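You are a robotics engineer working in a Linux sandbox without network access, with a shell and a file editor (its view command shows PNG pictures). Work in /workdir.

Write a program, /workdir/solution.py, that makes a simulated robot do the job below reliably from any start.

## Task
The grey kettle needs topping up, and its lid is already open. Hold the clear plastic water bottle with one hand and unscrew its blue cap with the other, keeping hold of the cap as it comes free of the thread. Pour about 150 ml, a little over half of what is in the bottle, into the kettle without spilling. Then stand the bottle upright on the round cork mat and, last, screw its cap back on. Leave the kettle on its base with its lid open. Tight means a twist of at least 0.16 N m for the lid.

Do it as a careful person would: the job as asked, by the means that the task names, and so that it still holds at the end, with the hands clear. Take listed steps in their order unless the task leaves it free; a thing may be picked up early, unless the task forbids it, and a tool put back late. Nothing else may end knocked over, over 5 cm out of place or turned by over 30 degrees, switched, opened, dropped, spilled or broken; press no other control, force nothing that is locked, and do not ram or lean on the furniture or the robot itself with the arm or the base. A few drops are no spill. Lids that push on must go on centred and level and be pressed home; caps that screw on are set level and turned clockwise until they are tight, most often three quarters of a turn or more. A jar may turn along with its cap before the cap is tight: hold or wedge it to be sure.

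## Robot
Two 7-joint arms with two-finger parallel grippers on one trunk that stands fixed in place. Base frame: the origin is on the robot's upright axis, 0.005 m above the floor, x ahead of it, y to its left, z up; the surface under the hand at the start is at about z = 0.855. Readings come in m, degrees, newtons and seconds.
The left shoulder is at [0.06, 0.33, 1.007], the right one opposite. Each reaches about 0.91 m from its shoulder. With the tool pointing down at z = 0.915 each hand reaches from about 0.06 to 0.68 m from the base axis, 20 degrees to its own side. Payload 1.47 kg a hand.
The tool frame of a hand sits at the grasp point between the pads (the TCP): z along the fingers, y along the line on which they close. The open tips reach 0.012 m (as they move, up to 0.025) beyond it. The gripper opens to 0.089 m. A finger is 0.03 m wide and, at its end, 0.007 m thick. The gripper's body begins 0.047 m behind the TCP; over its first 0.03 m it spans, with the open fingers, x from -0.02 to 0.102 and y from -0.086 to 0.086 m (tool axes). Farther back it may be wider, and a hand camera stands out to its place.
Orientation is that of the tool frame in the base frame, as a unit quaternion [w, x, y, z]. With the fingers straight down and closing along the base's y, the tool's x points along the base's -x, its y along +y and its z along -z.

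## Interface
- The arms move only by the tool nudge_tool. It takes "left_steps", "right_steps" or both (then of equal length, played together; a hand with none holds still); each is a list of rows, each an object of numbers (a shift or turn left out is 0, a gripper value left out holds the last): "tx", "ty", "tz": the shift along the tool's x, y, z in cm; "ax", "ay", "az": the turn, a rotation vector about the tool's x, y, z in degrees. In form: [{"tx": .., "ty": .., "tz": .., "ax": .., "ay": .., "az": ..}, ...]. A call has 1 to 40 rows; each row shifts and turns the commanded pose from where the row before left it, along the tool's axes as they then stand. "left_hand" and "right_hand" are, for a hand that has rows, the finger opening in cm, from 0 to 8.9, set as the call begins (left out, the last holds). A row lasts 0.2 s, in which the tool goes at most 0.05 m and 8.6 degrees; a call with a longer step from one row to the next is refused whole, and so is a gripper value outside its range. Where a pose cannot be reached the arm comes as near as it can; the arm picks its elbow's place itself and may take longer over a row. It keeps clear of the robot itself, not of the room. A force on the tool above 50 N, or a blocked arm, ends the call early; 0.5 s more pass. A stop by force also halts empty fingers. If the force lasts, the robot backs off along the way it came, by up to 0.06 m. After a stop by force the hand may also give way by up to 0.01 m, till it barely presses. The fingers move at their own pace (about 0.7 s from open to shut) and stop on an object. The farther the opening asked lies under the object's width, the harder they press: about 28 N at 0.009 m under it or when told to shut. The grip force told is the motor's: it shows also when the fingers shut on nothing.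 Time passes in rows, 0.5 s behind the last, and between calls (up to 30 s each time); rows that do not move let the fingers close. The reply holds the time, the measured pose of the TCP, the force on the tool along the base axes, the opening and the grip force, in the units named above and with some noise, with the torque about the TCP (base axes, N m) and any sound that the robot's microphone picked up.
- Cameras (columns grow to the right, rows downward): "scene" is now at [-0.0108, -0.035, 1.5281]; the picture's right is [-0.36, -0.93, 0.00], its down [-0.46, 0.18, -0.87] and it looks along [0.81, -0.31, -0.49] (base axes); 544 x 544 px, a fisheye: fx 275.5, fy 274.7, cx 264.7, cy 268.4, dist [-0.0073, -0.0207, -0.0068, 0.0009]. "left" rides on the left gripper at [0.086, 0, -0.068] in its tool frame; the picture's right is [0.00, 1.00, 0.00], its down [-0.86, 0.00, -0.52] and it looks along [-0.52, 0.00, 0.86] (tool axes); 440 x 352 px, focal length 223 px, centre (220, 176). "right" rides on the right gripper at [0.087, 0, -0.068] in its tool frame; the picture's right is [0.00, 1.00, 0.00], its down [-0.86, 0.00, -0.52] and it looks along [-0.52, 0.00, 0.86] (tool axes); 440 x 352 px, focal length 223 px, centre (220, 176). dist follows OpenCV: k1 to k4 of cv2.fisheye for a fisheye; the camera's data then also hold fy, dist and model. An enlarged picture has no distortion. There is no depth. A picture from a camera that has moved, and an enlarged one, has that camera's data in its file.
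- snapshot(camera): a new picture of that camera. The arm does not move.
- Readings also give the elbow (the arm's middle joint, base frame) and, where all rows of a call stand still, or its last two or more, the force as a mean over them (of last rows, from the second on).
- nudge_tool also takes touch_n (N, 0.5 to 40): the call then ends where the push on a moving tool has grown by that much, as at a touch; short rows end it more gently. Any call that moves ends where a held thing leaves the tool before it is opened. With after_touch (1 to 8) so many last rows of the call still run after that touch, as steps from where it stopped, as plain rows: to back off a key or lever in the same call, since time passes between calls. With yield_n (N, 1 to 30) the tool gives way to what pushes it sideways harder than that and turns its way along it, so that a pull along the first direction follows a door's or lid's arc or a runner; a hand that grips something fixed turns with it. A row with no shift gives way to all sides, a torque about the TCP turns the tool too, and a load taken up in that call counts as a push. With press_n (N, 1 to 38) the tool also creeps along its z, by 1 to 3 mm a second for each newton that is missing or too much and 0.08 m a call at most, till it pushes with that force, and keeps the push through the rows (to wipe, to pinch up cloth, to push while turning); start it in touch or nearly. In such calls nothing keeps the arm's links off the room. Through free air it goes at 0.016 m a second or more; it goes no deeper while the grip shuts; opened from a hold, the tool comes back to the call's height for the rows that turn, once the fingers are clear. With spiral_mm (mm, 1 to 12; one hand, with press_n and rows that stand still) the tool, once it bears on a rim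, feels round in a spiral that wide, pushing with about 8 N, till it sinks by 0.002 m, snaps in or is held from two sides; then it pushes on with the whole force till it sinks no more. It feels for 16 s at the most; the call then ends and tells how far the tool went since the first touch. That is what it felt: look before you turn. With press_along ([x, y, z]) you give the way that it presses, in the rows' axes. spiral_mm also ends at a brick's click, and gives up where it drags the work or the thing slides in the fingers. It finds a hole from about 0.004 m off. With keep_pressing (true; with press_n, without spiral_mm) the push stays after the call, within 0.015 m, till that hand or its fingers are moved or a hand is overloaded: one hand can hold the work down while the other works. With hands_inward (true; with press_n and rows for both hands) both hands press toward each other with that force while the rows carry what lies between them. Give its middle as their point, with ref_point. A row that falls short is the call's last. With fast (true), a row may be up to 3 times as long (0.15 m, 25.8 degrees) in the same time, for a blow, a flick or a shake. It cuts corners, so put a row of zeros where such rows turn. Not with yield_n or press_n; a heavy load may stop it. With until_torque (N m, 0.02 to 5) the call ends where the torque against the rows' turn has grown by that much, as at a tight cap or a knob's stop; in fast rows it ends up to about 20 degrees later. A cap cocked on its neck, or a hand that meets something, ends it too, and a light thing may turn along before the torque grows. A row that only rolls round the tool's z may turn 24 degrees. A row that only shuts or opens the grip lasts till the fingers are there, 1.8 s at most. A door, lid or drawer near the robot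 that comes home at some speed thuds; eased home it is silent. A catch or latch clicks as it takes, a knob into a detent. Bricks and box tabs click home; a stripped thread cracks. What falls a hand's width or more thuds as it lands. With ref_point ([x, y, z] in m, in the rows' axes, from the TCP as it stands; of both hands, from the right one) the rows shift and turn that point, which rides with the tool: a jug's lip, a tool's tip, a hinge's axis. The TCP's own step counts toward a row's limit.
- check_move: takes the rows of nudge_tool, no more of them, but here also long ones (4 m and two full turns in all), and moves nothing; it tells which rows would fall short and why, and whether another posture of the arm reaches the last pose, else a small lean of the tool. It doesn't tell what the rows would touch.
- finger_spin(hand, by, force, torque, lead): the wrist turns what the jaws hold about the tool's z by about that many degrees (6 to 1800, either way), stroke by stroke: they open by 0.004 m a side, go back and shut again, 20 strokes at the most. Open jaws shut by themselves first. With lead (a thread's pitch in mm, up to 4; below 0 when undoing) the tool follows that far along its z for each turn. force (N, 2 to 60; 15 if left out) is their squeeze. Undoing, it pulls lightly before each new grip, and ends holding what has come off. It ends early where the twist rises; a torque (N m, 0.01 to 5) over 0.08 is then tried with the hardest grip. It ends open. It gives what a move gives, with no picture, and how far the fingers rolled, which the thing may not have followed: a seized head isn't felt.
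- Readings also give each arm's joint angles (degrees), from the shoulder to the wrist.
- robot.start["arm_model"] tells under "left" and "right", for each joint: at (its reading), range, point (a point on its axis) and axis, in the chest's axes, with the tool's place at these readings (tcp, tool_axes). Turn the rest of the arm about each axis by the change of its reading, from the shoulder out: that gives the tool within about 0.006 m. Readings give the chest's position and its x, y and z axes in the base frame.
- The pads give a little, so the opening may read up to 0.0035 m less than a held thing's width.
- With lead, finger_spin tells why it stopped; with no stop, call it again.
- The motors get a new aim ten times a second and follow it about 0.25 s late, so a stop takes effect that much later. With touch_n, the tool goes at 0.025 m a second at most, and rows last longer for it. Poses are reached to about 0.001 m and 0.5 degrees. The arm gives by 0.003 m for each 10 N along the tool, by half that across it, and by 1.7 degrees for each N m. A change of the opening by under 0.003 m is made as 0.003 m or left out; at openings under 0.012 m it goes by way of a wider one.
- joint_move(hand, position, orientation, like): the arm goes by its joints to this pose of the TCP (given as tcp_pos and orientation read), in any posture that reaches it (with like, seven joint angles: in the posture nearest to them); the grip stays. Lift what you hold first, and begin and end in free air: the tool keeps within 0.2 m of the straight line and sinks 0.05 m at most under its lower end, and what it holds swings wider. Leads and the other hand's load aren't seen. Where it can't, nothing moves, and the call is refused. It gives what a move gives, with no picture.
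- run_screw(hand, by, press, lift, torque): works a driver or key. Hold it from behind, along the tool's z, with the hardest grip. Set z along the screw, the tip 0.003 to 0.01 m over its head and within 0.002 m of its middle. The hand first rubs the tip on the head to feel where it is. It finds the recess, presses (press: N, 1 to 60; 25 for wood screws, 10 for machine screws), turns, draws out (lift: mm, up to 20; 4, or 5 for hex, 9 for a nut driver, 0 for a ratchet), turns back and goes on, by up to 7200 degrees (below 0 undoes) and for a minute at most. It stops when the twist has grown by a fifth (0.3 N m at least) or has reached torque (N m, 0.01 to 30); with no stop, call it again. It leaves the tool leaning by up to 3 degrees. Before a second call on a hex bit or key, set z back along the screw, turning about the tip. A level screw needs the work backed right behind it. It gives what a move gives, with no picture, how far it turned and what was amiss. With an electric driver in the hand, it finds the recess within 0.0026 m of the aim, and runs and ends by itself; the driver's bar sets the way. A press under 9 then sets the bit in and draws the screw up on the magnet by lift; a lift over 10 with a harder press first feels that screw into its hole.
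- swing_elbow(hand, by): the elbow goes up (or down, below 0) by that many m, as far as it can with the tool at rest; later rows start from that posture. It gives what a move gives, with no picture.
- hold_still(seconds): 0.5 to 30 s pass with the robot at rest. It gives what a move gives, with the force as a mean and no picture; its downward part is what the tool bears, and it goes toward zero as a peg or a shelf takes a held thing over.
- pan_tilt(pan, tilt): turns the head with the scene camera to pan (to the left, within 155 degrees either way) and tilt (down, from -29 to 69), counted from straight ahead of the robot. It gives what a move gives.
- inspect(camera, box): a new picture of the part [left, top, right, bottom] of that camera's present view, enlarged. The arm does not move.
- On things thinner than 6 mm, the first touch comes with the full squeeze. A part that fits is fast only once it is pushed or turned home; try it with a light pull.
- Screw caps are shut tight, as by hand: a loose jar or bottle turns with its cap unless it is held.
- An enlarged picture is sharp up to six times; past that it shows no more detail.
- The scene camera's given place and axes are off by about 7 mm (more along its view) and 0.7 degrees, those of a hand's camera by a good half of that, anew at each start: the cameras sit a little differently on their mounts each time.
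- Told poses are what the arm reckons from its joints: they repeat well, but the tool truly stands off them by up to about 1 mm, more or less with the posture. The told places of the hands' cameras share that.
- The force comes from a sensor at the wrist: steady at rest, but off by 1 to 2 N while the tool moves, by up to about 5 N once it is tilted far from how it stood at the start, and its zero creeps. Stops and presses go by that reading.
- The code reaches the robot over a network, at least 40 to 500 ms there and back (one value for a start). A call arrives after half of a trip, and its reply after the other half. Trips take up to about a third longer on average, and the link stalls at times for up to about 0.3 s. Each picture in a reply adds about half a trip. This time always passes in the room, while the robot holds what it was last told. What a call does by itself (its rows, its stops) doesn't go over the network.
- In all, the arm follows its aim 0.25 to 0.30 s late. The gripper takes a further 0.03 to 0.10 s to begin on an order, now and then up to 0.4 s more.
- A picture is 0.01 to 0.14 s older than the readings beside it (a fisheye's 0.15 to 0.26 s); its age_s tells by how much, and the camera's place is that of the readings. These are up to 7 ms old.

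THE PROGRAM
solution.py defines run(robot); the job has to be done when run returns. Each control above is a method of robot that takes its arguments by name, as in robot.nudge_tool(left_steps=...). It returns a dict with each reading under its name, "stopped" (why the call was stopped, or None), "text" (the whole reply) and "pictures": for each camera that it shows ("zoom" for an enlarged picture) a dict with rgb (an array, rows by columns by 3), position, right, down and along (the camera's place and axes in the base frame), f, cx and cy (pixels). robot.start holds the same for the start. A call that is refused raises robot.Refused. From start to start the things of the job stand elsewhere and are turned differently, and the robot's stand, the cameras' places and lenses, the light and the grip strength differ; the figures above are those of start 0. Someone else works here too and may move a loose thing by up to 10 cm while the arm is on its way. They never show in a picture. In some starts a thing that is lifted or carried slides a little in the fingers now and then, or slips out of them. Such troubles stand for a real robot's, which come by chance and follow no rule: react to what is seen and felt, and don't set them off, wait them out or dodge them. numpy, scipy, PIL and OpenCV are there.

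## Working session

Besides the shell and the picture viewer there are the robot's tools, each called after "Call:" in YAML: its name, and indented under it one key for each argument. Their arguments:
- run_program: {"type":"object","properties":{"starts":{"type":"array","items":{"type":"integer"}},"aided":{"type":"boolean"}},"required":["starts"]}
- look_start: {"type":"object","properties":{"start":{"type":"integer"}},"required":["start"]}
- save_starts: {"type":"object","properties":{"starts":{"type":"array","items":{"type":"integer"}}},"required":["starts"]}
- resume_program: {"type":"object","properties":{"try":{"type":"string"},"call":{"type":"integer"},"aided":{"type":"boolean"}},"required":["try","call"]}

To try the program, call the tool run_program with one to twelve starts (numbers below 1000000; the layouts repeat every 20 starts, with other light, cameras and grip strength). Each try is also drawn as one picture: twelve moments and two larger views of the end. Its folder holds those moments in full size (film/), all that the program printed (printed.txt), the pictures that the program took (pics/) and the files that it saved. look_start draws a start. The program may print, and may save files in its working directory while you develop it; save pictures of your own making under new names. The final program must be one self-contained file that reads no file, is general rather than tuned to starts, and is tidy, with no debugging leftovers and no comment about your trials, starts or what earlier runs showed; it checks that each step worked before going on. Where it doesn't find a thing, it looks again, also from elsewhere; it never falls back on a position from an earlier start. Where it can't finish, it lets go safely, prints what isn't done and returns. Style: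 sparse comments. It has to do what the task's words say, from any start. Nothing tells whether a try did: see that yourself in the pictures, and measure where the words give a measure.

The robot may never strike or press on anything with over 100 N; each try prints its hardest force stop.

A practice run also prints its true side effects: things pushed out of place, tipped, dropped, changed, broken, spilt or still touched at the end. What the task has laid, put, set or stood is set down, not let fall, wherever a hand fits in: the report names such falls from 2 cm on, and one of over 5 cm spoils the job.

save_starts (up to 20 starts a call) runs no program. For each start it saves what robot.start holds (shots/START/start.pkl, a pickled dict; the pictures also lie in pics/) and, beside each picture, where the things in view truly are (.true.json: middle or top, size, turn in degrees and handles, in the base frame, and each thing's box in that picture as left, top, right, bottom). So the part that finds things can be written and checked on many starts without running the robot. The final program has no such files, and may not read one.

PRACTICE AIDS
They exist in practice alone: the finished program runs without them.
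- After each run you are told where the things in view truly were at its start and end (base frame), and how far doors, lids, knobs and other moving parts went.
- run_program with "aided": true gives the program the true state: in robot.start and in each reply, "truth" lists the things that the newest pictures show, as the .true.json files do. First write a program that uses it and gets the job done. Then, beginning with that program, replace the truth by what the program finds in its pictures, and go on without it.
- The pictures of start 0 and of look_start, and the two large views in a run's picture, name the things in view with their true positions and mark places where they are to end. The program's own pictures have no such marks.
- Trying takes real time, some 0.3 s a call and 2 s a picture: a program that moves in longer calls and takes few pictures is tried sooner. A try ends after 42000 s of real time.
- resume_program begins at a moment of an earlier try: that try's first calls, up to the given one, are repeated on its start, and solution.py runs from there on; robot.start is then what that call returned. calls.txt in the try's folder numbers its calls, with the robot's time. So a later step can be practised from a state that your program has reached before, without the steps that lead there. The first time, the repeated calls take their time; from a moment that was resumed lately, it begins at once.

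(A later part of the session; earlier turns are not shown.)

View /workdir/pics/sheet_scene0.png

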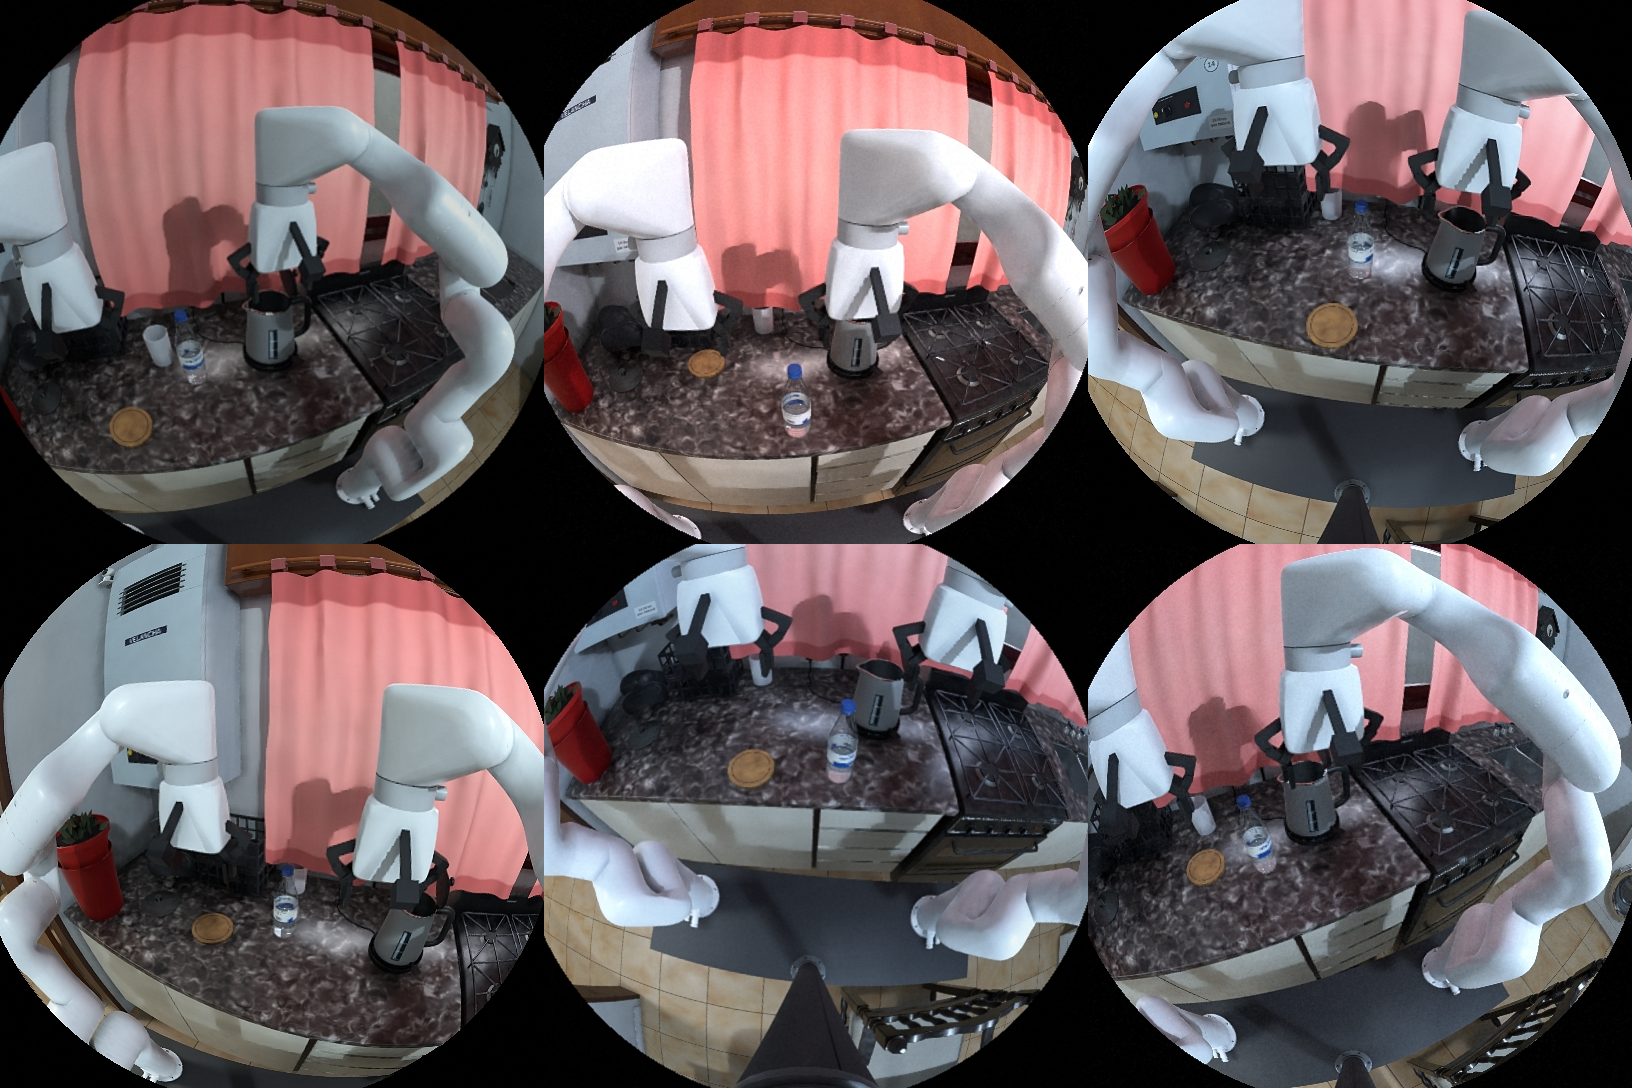

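View /workdir/pics/sheet_scene1.png

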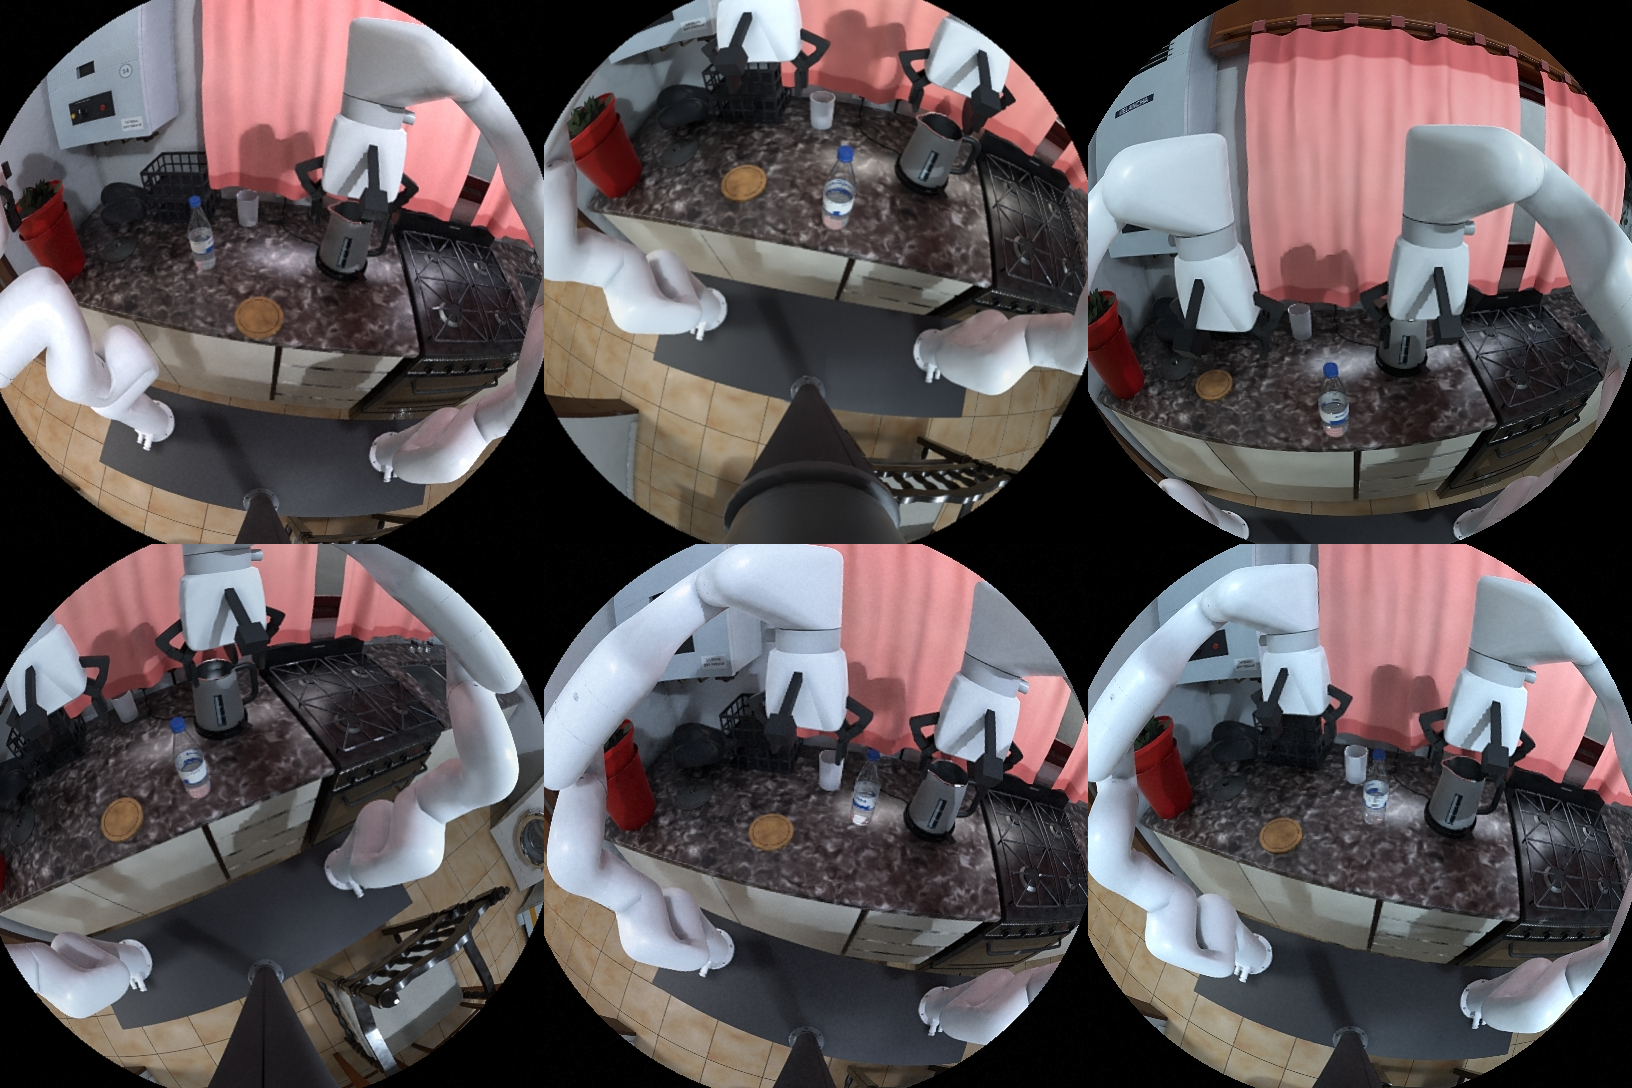

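View /workdir/pics/sheet_scene2.png

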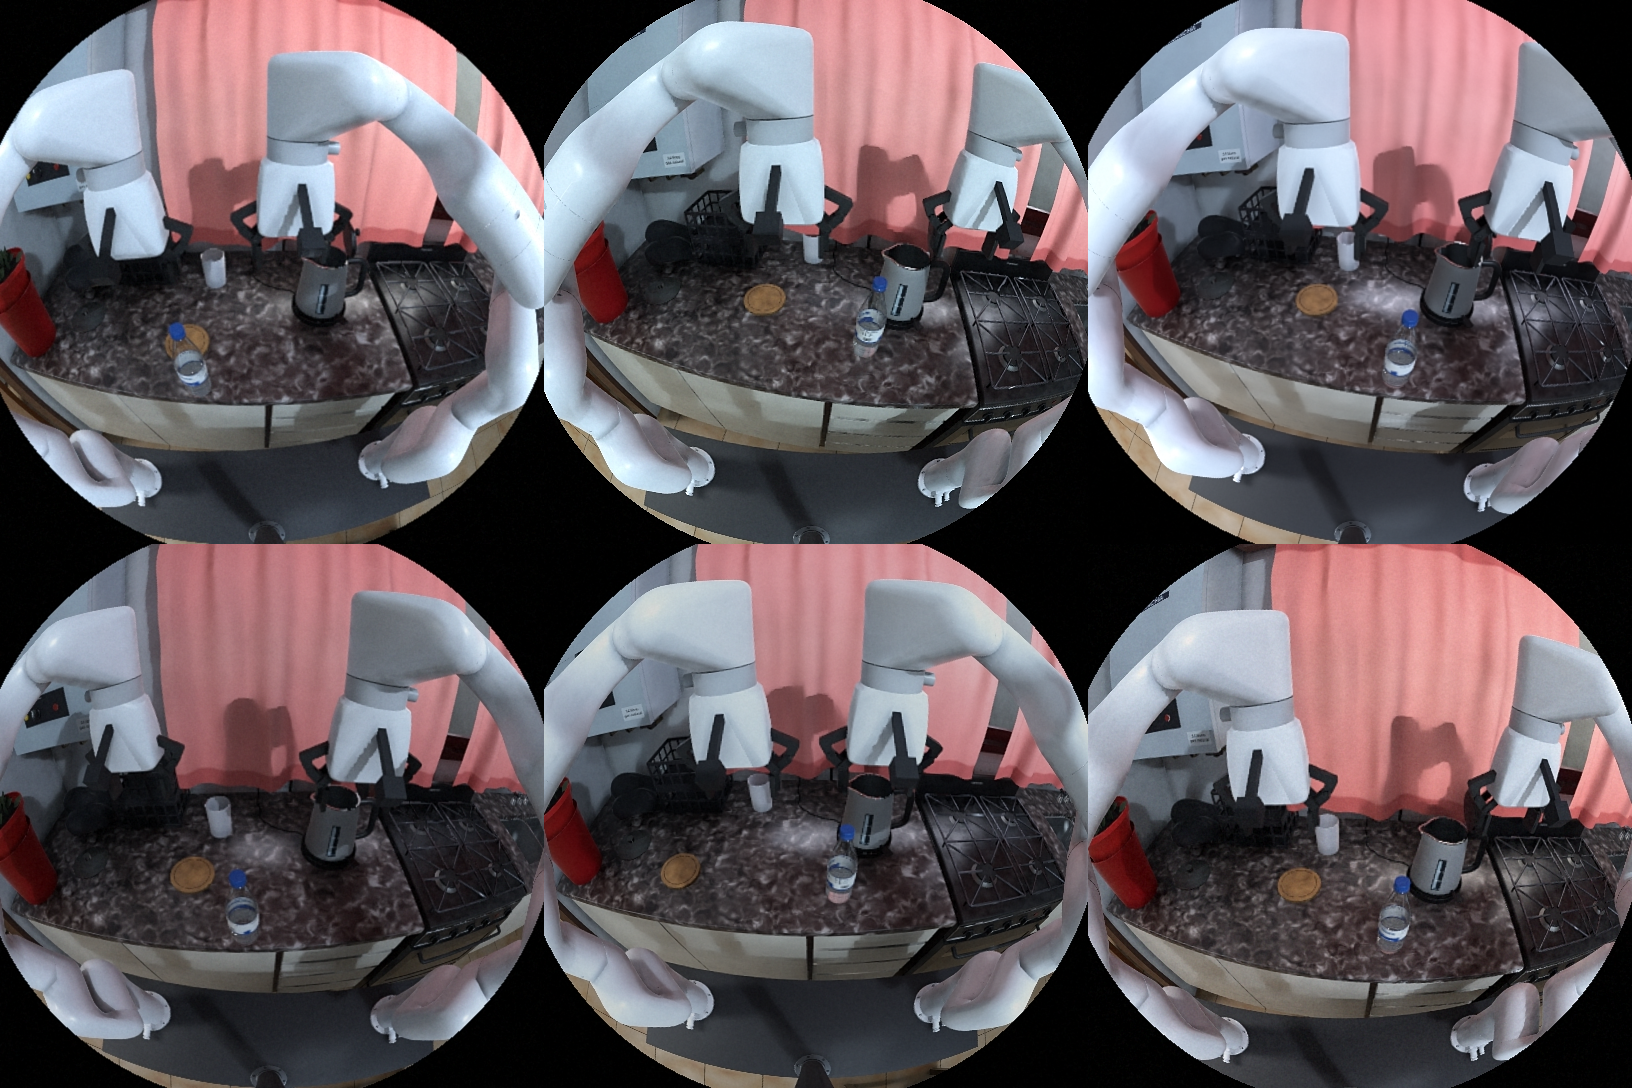

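```bash
cd /workdir; cat > solution.py <<'E'
import numpy as np
def run(robot):
    print(robot.start.get('truth'))
    r=robot.inspect(camera='scene',box=[150,300,240,390]); print(r['text']); print({k:v for k,v in r['pictures']['zoom'].items() if k!='rgb'}, r['pictures']['zoom']['rgb'].shape, r['pictures'].keys())
    r=robot.inspect(camera='right',box=[90,140,250,330]); print(r['text'])
    r=robot.inspect(camera='left',box=[100,170,210,290])
    r=robot.nudge_tool(right_steps=[{'ty':-4}]*6,left_steps=[{'ty':4}]*6); print(r['text'], r['pictures'].keys())
    r=robot.inspect(camera='scene',box=[220,250,340,380])
    r=robot.inspect(camera='scene',box=[90,390,170,470])
    r=robot.pan_tilt(pan=0,tilt=45); print(r['text'], r['pictures'].keys())
    r=robot.check_move(left_steps=[{'ay':-80}]); print(r)
    r=robot.hold_still(seconds=2); print(r)
    print(dir(robot))
E
```

```text
(no output)
```

Call:
run_program:
  starts: [0]
  aided: true

```text
start 0: the program ran to its end; ended at 7 s after 9 calls; force stops 0; side effects: none; picture: runs/002_start0/film.png
truly, at the start (base frame, m): large water bottle middle [0.549, -0.025, 0.98], turned -75.0 degrees; kettle middle [0.565, -0.309, 0.969], turned -93.0 degrees; cork trivet middle [0.407, 0.201, 0.861], turned -28.0 degrees; kettle lid middle [0.565, -0.331, 1.127], turned to 82.0 degrees (shut 0.0, open 82.0); lid middle [0.549, -0.025, 1.102], turned -75.0 degrees; left curtain middle [0.702, -0.248, 1.474], its own corners [[0.71, 0.186, 1.028], [0.664, -0.685, 1.023], [0.682, -0.689, 1.926], [0.726, 0.174, 1.926]], 5% lying open; kettle switch middle [0.467, -0.327, 0.893], turned to 0.0 degrees (shut 0.0, open 14.0)
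truly, at the end (base frame, m): large water bottle middle [0.549, -0.025, 0.98], turned -75.0 degrees; kettle middle [0.565, -0.309, 0.969], turned -93.0 degrees; cork trivet middle [0.407, 0.201, 0.861], turned -28.0 degrees; kettle lid middle [0.565, -0.331, 1.127], turned to 82.0 degrees (shut 0.0, open 82.0); kettle switch middle [0.467, -0.327, 0.893], turned to 0.0 degrees (shut 0.0, open 14.0); water heater igniter button middle [0.685, 0.531, 1.375], slid to -0.0 (shut 0.0, open 0.002)
truly, parts that move: kettle lid turns from 0 (shut) to 82 (open) degrees: 82 at the start, 82 to 82 on the way, 82 at the end; kettle switch turns from 0 (shut) to 14 (open) degrees: 0 at the start, 0 to 0 on the way, 0 at the end; water heater igniter button slides from 0 (shut) to 2 (open) mm: -0 at the start, -0 to -0 on the way, -0 at the end
.9]', 'time_s': 6.8, 'left_tcp_pos': [0.2962, 0.3628, 1.2758], 'left_orientation': [0.0, 0.0, 1.0, 0.0], 'left_contact_force': [0.0, -0.1, 0.2], 'left_mean force': [-0.06, 0.17, -0.07], 'left_moment': [0.01, -0.01, 0.0], 'left_opening': 0.0887, 'left_finger_force': 0.0, 'left_joint angles': [42.2, -34.9, -22.2, 89.4, -14.9, 122.6, -164.4], 'left_elbow': [-0.0212, 0.4311, 1.275], 'right_tcp_pos': [0.3351, -0.441, 1.2767], 'right_orientation': [0.002, 0.001, 1.0, -0.001], 'right_contact_force': [-0.1, 0.0, -0.2], 'right_mean force': [0.0, -0.1, -0.22], 'right_moment': [-0.01, -0.02, 0.0], 'right_opening': 0.0887, 'right_finger_force': 0.1, 'right_joint angles': [76.6, -44.0, -38.0, 79.4, -35.4, 132.1, -158.0], 'right_elbow': [0.0508, -0.5074, 1.246], 'chest position': [-0.0, -0.0001, 1.007], 'chest axes': [[1.0, 0.0, 0.0], [0.0, 1.0, 0.0], [0.0, 0.0, 1.0]], 'head pan, tilt': [-0.1, 44.9], 'truth': [{'name': 'large water bottle', 'centre':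 [0.549, -0.025, 0.98], 'size': [0.07, 0.07, 0.25], 'yaw': -75.0, 'tilt': 0, 'foot_top_z': [0.855, 1.105]}, {'name': 'kettle', 'centre': [0.565, -0.309, 0.969], 'size': [0.219, 0.156, 0.196], 'yaw': -93.0, 'tilt': 0, 'foot_top_z': [0.871, 1.067], 'handles': [[0.56, -0.402, 0.984]]}, {'name': 'cork trivet', 'centre': [0.407, 0.201, 0.861], 'size': [0.136, 0.136, 0.012], 'yaw': -28.0, 'tilt': 0, 'foot_top_z': [0.855, 0.867]}, {'name': 'kettle lid', 'centre': [0.565, -0.331, 1.127], 'handles': [[0.563, -0.352, 1.147]], 'moves': 'turns', 'axis': [1.0, -0.06, 0.0], 'pivot': [0.564, -0.339, 1.07], 'now': 82.0, 'shut_open': [0.0, 82.0]}, {'name': 'kettle switch', 'centre': [0.467, -0.327, 0.893], 'handles': [[0.463, -0.33, 0.897]], 'moves': 'turns', 'axis': [0.45, -0.89, 0.0], 'pivot': [0.502, -0.31, 0.893], 'now': 0.0, 'shut_open': [0.0, 14.0]}, {'name': 'water heater igniter button', 'centre': [0.685, 0.531, 1.375], 'handles': [[0.683, 0.531, 1.375]], 'moves': 'slides', 'axis': [1.0, -0.06, 0.0], 'now': -0.0, 'shut_open': [0.0, 0.002]}], 'pictures': {}}
['Refused', '__class__', '__copy__', '__deepcopy__', '__delattr__', '__dict__', '__dir__', '__doc__', '__eq__', '__firstlineno__', '__format__', '__ge__', '__getattr__', '__getattribute__', '__getstate__', '__gt__', '__hash__', '__init__', '__init_subclass__', '__le__', '__lt__', '__module__', '__ne__', '__new__', '__reduce__', '__reduce_ex__', '__repr__', '__setattr__', '__sizeof__', '__static_attributes__', '__str__', '__subclasshook__', '__weakref__', '_answer', '_n', 'start']
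```

```bash
cd /workdir; ls -R runs/002_start0; cut -c1-700 runs/002_start0/printed.txt | head -80; cat runs/002_start0/calls.txt
```

```text
runs/002_start0:
calls.txt
film
film.png
pics
printed.txt
solution.py

runs/002_start0/film:
00_0s.png
01_0s.png
02_0s.png
03_7s.png
04_7s.png
05_7s.png
06_7s.png
07_7s.png
08_7s.png
09_7s.png
10_7s.png
11_7s.png

runs/002_start0/pics:
000_left.json
000_left.png
000_right.json
000_right.png
000_scene.json
000_scene.png
001_zoom.json
001_zoom.png
002_zoom.json
002_zoom.png
003_zoom.json
003_zoom.png
005_zoom.json
005_zoom.png
006_zoom.json
006_zoom.png
[{'name': 'large water bottle', 'centre': [0.549, -0.025, 0.98], 'size': [0.07, 0.07, 0.25], 'yaw': -75.0, 'tilt': 0, 'foot_top_z': [0.855, 1.105]}, {'name': 'kettle', 'centre': [0.565, -0.309, 0.969], 'size': [0.219, 0.156, 0.196], 'yaw': -93.0, 'tilt': 0, 'foot_top_z': [0.871, 1.067], 'handles': [[0.56, -0.402, 0.984]]}, {'name': 'cork trivet', 'centre': [0.407, 0.201, 0.861], 'size': [0.136, 0.136, 0.012], 'yaw': -28.0, 'tilt': 0, 'foot_top_z': [0.855, 0.867]}, {'name': 'kettle lid', 'centre': [0.565, -0.331, 1.127], 'handles': [[0.563, -0.352, 1.147]], 'moves': 'turns', 'axis': [1.0, -0.06, 0.0], 'pivot': [0.564, -0.339, 1.07], 'now': 82.0, 'shut_open': [0.0, 82.0]}, {'name': 'lid', 'cen
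5.01 times; it has an f, cx and cy of its own
{'position': array([-0.0108, -0.035 ,  1.5281]), 'right': array([-0.3585, -0.9335,  0.    ]), 'down': array([-0.462 ,  0.1774, -0.8689]), 'along': array([ 0.8112, -0.3115, -0.4949]), 'f': 1379.1, 'cx': 665.2, 'cy': -160.3, 'age_s': 0.208} (544, 544, 3) dict_keys(['zoom'])
1.85 times; it has an f, cx and cy of its own
time_s: 2.8
left_tcp_pos: [0.2962, 0.3628, 1.2758]
left_orientation: [0.0, 0.0, 1.0, 0.0]
left_contact_force: [-0.1, 0.2, -0.3]
left_moment: [-0.04, -0.01, -0.01]
left_opening: 0.0887
left_finger_force: 0.2
left_joint angles: [42.2, -34.9, -22.2, 89.4, -14.9, 122.6, -164.4]
left_elbow: [-0.0212, 0.4311, 1.275]
right_tcp_pos: [0.3351, -0.441, 1.2767]
right_orientation: [0.001, 0.001, 1.0, -0.001]
right_contact_force: [-0.1, 0.0, -0.2]
right_moment: [-0.01, -0.02, 0.0]
right_opening: 0.0887
right_finger_force: 0.1
right_joint angles: [76.6, -44.0, -37.9, 79.4, -35.4, 132.1, -158.0]
right_elbow: [0.0508, -0.5074, 1.246]
left joints allow a turn about the tool's z of: [70.0, -360.0]
right joints allow a turn about the tool's z of: [360.0, -40.0]
chest position: [-0.0, -0.0001, 1.007]
chest axes: [[1.0, 0.0, 0.0], [0.0, 1.0, 0.0], [0.0, 0.0, 1.0]]
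head pan, tilt: [-21.0, 29.7] dict_keys([])
time_s: 4.2
left_tcp_pos: [0.2962, 0.3628, 1.2758]
left_orientation: [0.0, 0.0, 1.0, 0.0]
left_contact_force: [0.0, 0.2, -0.1]
left_moment: [-0.03, 0.0, 0.0]
left_opening: 0.0887
left_finger_force: 0.0
left_joint angles: [42.2, -34.9, -22.2, 89.4, -14.9, 122.6, -164.4]
left_elbow: [-0.0212, 0.4311, 1.275]
right_tcp_pos: [0.3351, -0.441, 1.2767]
right_orientation: [0.001, 0.001, 1.0, -0.001]
right_contact_force: [0.0, -0.1, -0.1]
right_moment: [0.0, 0.0, 0.01]
right_opening: 0.0887
right_finger_force: 0.2
right_joint angles: [76.6, -44.0, -38.0, 79.4, -35.4, 132.1, -158.0]
right_elbow: [0.0508, -0.5074, 1.246]
chest position: [-0.0, -0.0001, 1.007]
chest axes: [[1.0, 0.0, 0.0], [0.0, 1.0, 0.0], [0.0, 0.0, 1.0]]
head pan, tilt: [-0.2, 44.9] dict_keys([])
{'stopped': None, 'text': 'every row is in reach', 'every row is in reach': '', 'truth': [{'name': 'large water bottle', 'centre': [0.549, -0.025, 0.98], 'size': [0.07, 0.07, 0.25], 'yaw': -75.0, 'tilt': 0, 'foot_top_z': [0.855, 1.105]}, {'name': 'kettle', 'centre': [0.565, -0.309, 0.969], 'size': [0.219, 0.156, 0.196], 'yaw': -93.0, 'tilt': 0, 'foot_top_z': [0.871, 1.067], 'handles': [[0.56, -0.402, 0.984]]}, {'name': 'cork trivet', 'centre': [0.407, 0.201, 0.861], 'size': [0.136, 0.136, 0.012], 'yaw': -28.0, 'tilt': 0, 'foot_top_z': [0.855, 0.867]}, {'name': 'kettle lid', 'centre': [0.565, -0.331, 1.127], 'handles': [[0.563, -0.352, 1.147]], 'moves': 'turns', 'axis': [1.0, -0.06, 0.0], 'pi
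{'stopped': None, 'text': 'time_s: 6.8\nleft_tcp_pos: [0.2962, 0.3628, 1.2758]\nleft_orientation: [0.0, 0.0, 1.0, 0.0]\nleft_contact_force: [0.0, -0.1, 0.2]\nleft_mean force: [-0.06, 0.17, -0.07]\nleft_moment: [0.01, -0.01, 0.0]\nleft_opening: 0.0887\nleft_finger_force: 0.0\nleft_joint angles: [42.2, -34.9, -22.2, 89.4, -14.9, 122.6, -164.4]\nleft_elbow: [-0.0212, 0.4311, 1.275]\nright_tcp_pos: [0.3351, -0.441, 1.2767]\nright_orientation: [0.002, 0.001, 1.0, -0.001]\nright_contact_force: [-0.1, 0.0, -0.2]\nright_mean force: [0.0, -0.1, -0.22]\nright_moment: [-0.01, -0.02, 0.0]\nright_opening: 0.0887\nright_finger_force: 0.1\nright_joint angles: [76.6, -44.0, -38.0, 79.4, -35.4, 132.1, -158.0
['Refused', '__class__', '__copy__', '__deepcopy__', '__delattr__', '__dict__', '__dir__', '__doc__', '__eq__', '__firstlineno__', '__format__', '__ge__', '__getattr__', '__getattribute__', '__getstate__', '__gt__', '__hash__', '__init__', '__init_subclass__', '__le__', '__lt__', '__module__', '__ne__', '__new__', '__reduce__', '__reduce_ex__', '__repr__', '__setattr__', '__sizeof__', '__static_attributes__', '__str__', '__subclasshook__', '__weakref__', '_answer', '_n', 'start']
1 0.1 s inspect
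2 0.1 s inspect
3 0.2 s inspect
4 2.8 s nudge_tool
5 2.8 s inspect
6 2.9 s inspect
7 4.2 s pan_tilt
8 4.3 s check_move
9 6.8 s hold_still
```

View /workdir/runs/002_start0/film.png

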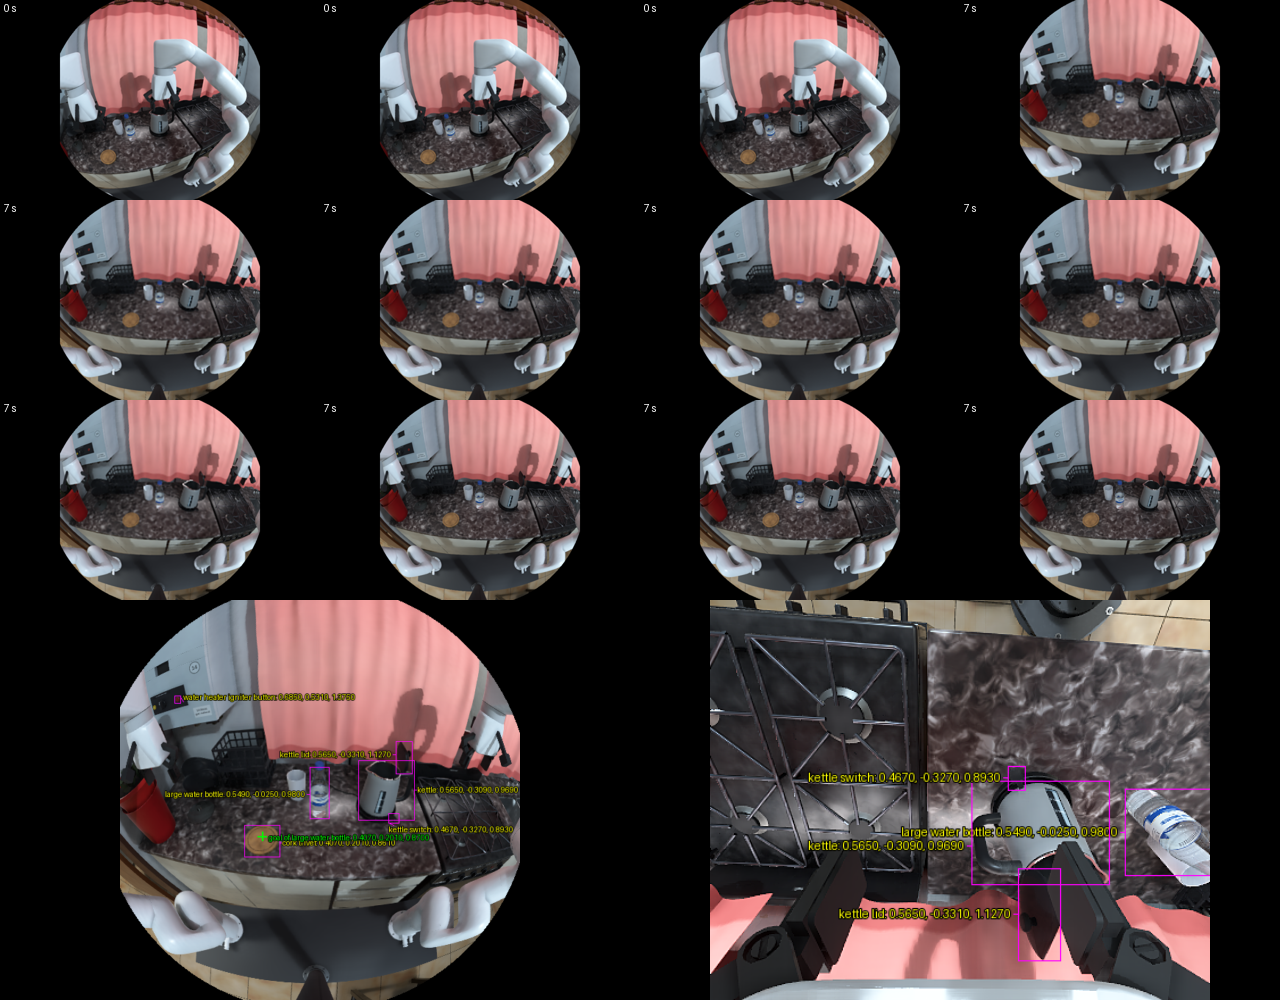

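```bash
cd /workdir; cat > sheet.py <<'E'
import sys
from PIL import Image, ImageDraw
out=sys.argv[1]; cols=int(sys.argv[2]); fs=sys.argv[3:]
sc=1.0
if fs[0].startswith('s='): sc=float(fs[0][2:]); fs=fs[1:]
ims=[Image.open(f).convert('RGB') for f in fs]
if sc!=1: ims=[i.resize((int(i.width*sc),int(i.height*sc)),Image.LANCZOS) for i in ims]
w=max(i.width for i in ims); h=max(i.height for i in ims)
im=Image.new('RGB',(w*cols,h*((len(ims)+cols-1)//cols)))
for j,i in enumerate(ims):
    im.paste(i,(w*(j%cols),h*(j//cols)))
    ImageDraw.Draw(im).text((w*(j%cols)+2,h*(j//cols)+2),fs[j].replace('runs/','').replace('pics/','').replace('.png',''),fill=(255,255,0))
im.save(out)
E
python3 sheet.py pics/a.png 3 runs/002_start0/pics/00[12356]_zoom.png
```

```text
(no output)
```

View /workdir/pics/a.png

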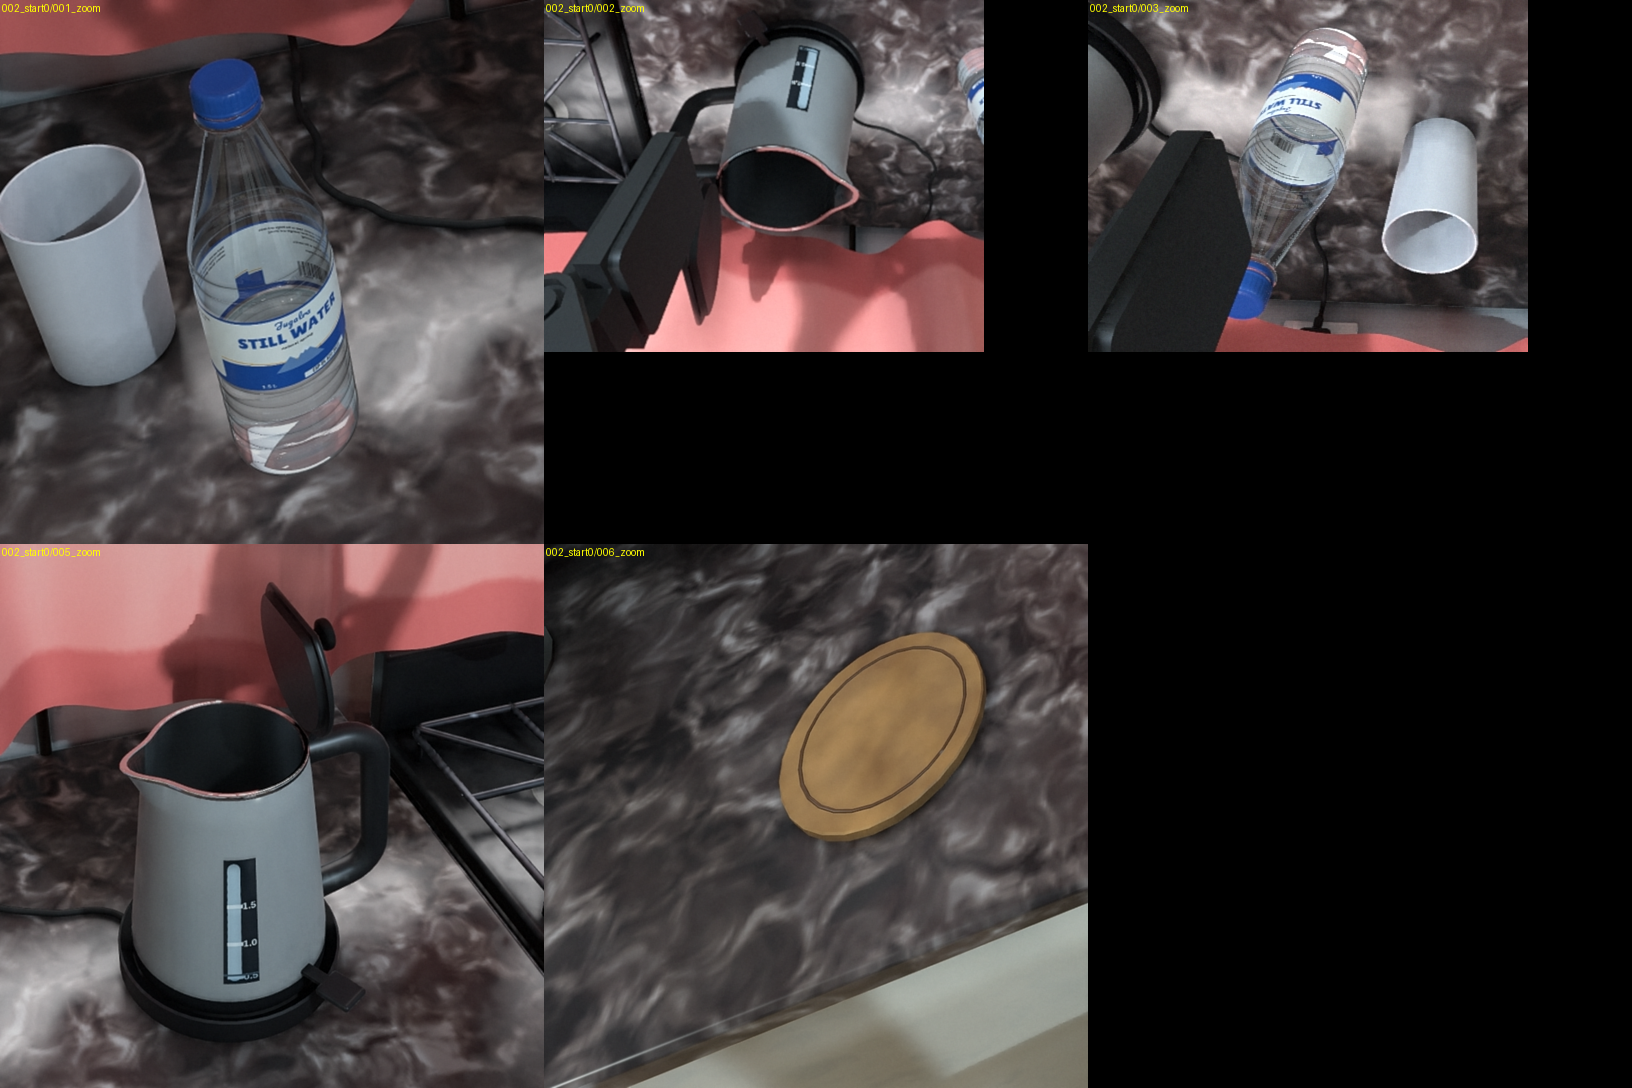

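```bash
cd /workdir; cat > kin.py <<'E'
import numpy as np, pickle
from scipy.spatial.transform import Rotation as Rot
def rot(axis,a):
    x,y,z=axis; K=np.array([[0,-z,y],[z,0,-x],[-y,x,0]])
    return np.eye(3)+np.sin(a)*K+(1-np.cos(a))*K@K
class Arm:
    def __init__(s,start,hand):
        m=start['arm_model'][hand]; c=np.array(start['chest position'])
        s.at=np.radians(m['at']); s.lim=np.radians(m['range'])
        s.pt=np.array(m['point'])+c; s.ax=np.array(m['axis']); s.ax/=np.linalg.norm(s.ax,axis=1)[:,None]
        s.tcp=np.array(m['tcp'])+c; s.R=Rot.from_matrix(np.array(m['tool_axes']).T).as_matrix()
    def fk(s,q):
        R=np.eye(3); t=np.zeros(3); P=[];A=[]
        for i in range(7):
            P.append(R@s.pt[i]+t); A.append(R@s.ax[i])
            Ri=rot(s.ax[i],q[i]-s.at[i]); t=t+R@(s.pt[i]-Ri@s.pt[i]); R=R@Ri
        return R@s.tcp+t,R@s.R,np.array(P),np.array(A)
    def ik(s,q,p,R,n=60,like=None,w=0.1):
        q=np.array(q,float)
        for k in range(n):
            p0,R0,P,A=s.fk(q)
            e=np.r_[p-p0,0.3*Rot.from_matrix(R@R0.T).as_rotvec()]
            if np.linalg.norm(e)<1e-5 and (like is None or k>n-10): break
            J=np.vstack([np.cross(A,p0-P).T,0.3*A.T])
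            Ji=J.T@np.linalg.inv(J@J.T+1e-4*np.eye(6))
            d=Ji@e
            if like is not None and k<n-10: d+= (np.eye(7)-Ji@J)@(w*(like-q))
            d*=min(1,0.3/max(np.abs(d).max(),1e-9))
            q=np.clip(q+d,s.lim[:,0],s.lim[:,1])
        return q,np.linalg.norm(e)
def side(yaw,pitch=0,roll=0):
    y=np.radians(yaw); z=np.array([np.cos(y),np.sin(y),0]); x=np.array([0,0,1.])
    R=np.c_[x,np.cross(z,x),z]
    return R@rot([0,1,0],-np.radians(pitch))@rot([0,0,1],np.radians(roll))
def down(yaw):
    return rot([0,0,1],np.radians(yaw))@np.diag([-1.,1,-1])
E
cat > t1.py <<'E'
from kin import *
np.set_printoptions(precision=3,suppress=True,linewidth=150)
s=pickle.load(open('shots/0/start.pkl','rb'))
L,Rr=Arm(s,'left'),Arm(s,'right')
for a,dy in((L,.04),(Rr,-.04)):
    q=a.at.copy()
    for i in range(1,7): q,e=a.ik(q,a.tcp+[0,dy*i,0],a.R)
    print(np.degrees(q).round(1),e)
for a in (L,Rr):
    p,R,P,A=a.fk(np.zeros(7)); print(p,R,P,A,sep='\n')
rng=np.random.default_rng(0)
for p,yaw,roll in [((.34,-.11,.97),70,0),((.45,.0,.97),60,0),((.55,0,.97),45,0),((.515,.42,.98),62,0),((.41,.2,.98),70,0),((.6,-.08,1.12),20,90)]:
    print(p,yaw,roll)
    az=np.arctan2(p[1]+.33,p[0]-.06)
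    for j5 in(-130,130,0):
        best=None
        for j7 in (-120,0,120):
            like=np.radians([np.degrees(az)-15,20,0,60,j5,60 if j5 else -40,j7])
            q,e=Rr.ik(like,np.array(p),side(yaw,0,roll))
            if e<1e-3 and (best is None or abs(q[2])<abs(best[2])): best=q
        if best is not None:
            _,_,P,_=Rr.fk(best); print('   ',np.degrees(best).round(0),'elbow',P[3],'wrist',P[5])
E
python3 t1.py
```

```text
[  39.7  -34.3  -21.3   89.4  -14.   122.3 -165.7] 9.649955706546152e-06
[  77.4  -44.4  -37.9   79.2  -35.8  132.4 -157.6] 1.2828753253907947e-07
[-0.041  0.33   1.889]
[[-1. -0. -0.]
 [ 0. -1. -0.]
 [-0. -0.  1.]]
[[ 0.06   0.33   1.007]
 [ 0.06   0.33   1.007]
 [ 0.06   0.33   1.3  ]
 [ 0.113  0.33   1.3  ]
 [ 0.035  0.33   1.642]
 [ 0.035  0.33   1.642]
 [-0.041  0.33   1.739]]
[[ 0.  0. -1.]
 [ 0.  1.  0.]
 [-0.  0. -1.]
 [ 0.  1.  0.]
 [ 0. -0. -1.]
 [ 0.  1. -0.]
 [ 0.  0. -1.]]
[-0.041 -0.33   1.889]
[[-1. -0.  0.]
 [ 0. -1. -0.]
 [ 0. -0.  1.]]
[[ 0.06  -0.33   1.007]
 [ 0.06  -0.33   1.007]
 [ 0.06  -0.33   1.3  ]
 [ 0.113 -0.33   1.3  ]
 [ 0.035 -0.33   1.642]
 [ 0.035 -0.33   1.642]
 [-0.041 -0.33   1.739]]
[[ 0.  0.  1.]
 [ 0.  1.  0.]
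 [ 0.  0.  1.]
 [ 0.  1.  0.]
 [-0.  0.  1.]
 [ 0.  1.  0.]
 [ 0. -0.  1.]]
(0.34, -0.11, 0.97) 70 0
    [  86.  -93. -103.  154. -175.  -10.   72.] elbow [ 0.089 -0.625  0.982] wrist [ 0.324 -0.367  0.947]
    [   6.  -25.   -5.  175.  107.   78. -152.] elbow [-0.017 -0.343  1.294] wrist [ 0.222 -0.33   1.037]
    [  1.  26.  -3. 166. -72. -95. -11.] elbow [ 0.237 -0.329  1.246] wrist [ 0.242 -0.337  0.895]
(0.45, 0.0, 0.97) 60 0
    [ 116. -104.  -98.  140. -175.   16.   69.] elbow [ 0.229 -0.562  0.929] wrist [ 0.388 -0.249  0.943]
    [  24.   -2.    3.  153.  144.   65. -163.] elbow [ 0.096 -0.311  1.302] wrist [ 0.307 -0.203  1.043]
    [ 23.  31.  -0. 146. -37. -87.   2.] elbow [ 0.24  -0.253  1.232] wrist [ 0.329 -0.215  0.894]
(0.55, 0, 0.97) 45 0
    [  24.    9.    4.  138.  160.   58. -170.] elbow [ 0.145 -0.287  1.289] wrist [ 0.366 -0.165  1.045]
    [ 22.  35.   4. 134. -20. -79.   2.] elbow [ 0.255 -0.247  1.216] wrist [ 0.377 -0.176  0.894]
(0.515, 0.42, 0.98) 62 0
    [  59.   61.   -1.   49.  170.   21. -170.] elbow [ 0.206 -0.089  1.102] wrist [0.388 0.208 1.055]
    [ 54.  79.   9.  42. -12. -31.   2.] elbow [ 0.228 -0.084  1.013] wrist [0.401 0.201 0.904]
(0.41, 0.2, 0.98) 70 0
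    [  51.   14.    0.  128.  156.   55. -166.] elbow [ 0.138 -0.235  1.278] wrist [ 0.308 -0.026  1.054]
    [ 44.  38.   4. 124. -24. -73.   5.] elbow [ 0.217 -0.174  1.205] wrist [ 0.332 -0.034  0.904]
(0.6, -0.08, 1.12) 20 90
    [  21.   -7.    5.  128. -169.   31.  -99.] elbow [ 0.072 -0.321  1.304] wrist [ 0.372 -0.176  1.195]
    [ 21.   9.   9. 138.  12. -57.  82.] elbow [ 0.148 -0.287  1.288] wrist [ 0.364 -0.155  1.045]
```

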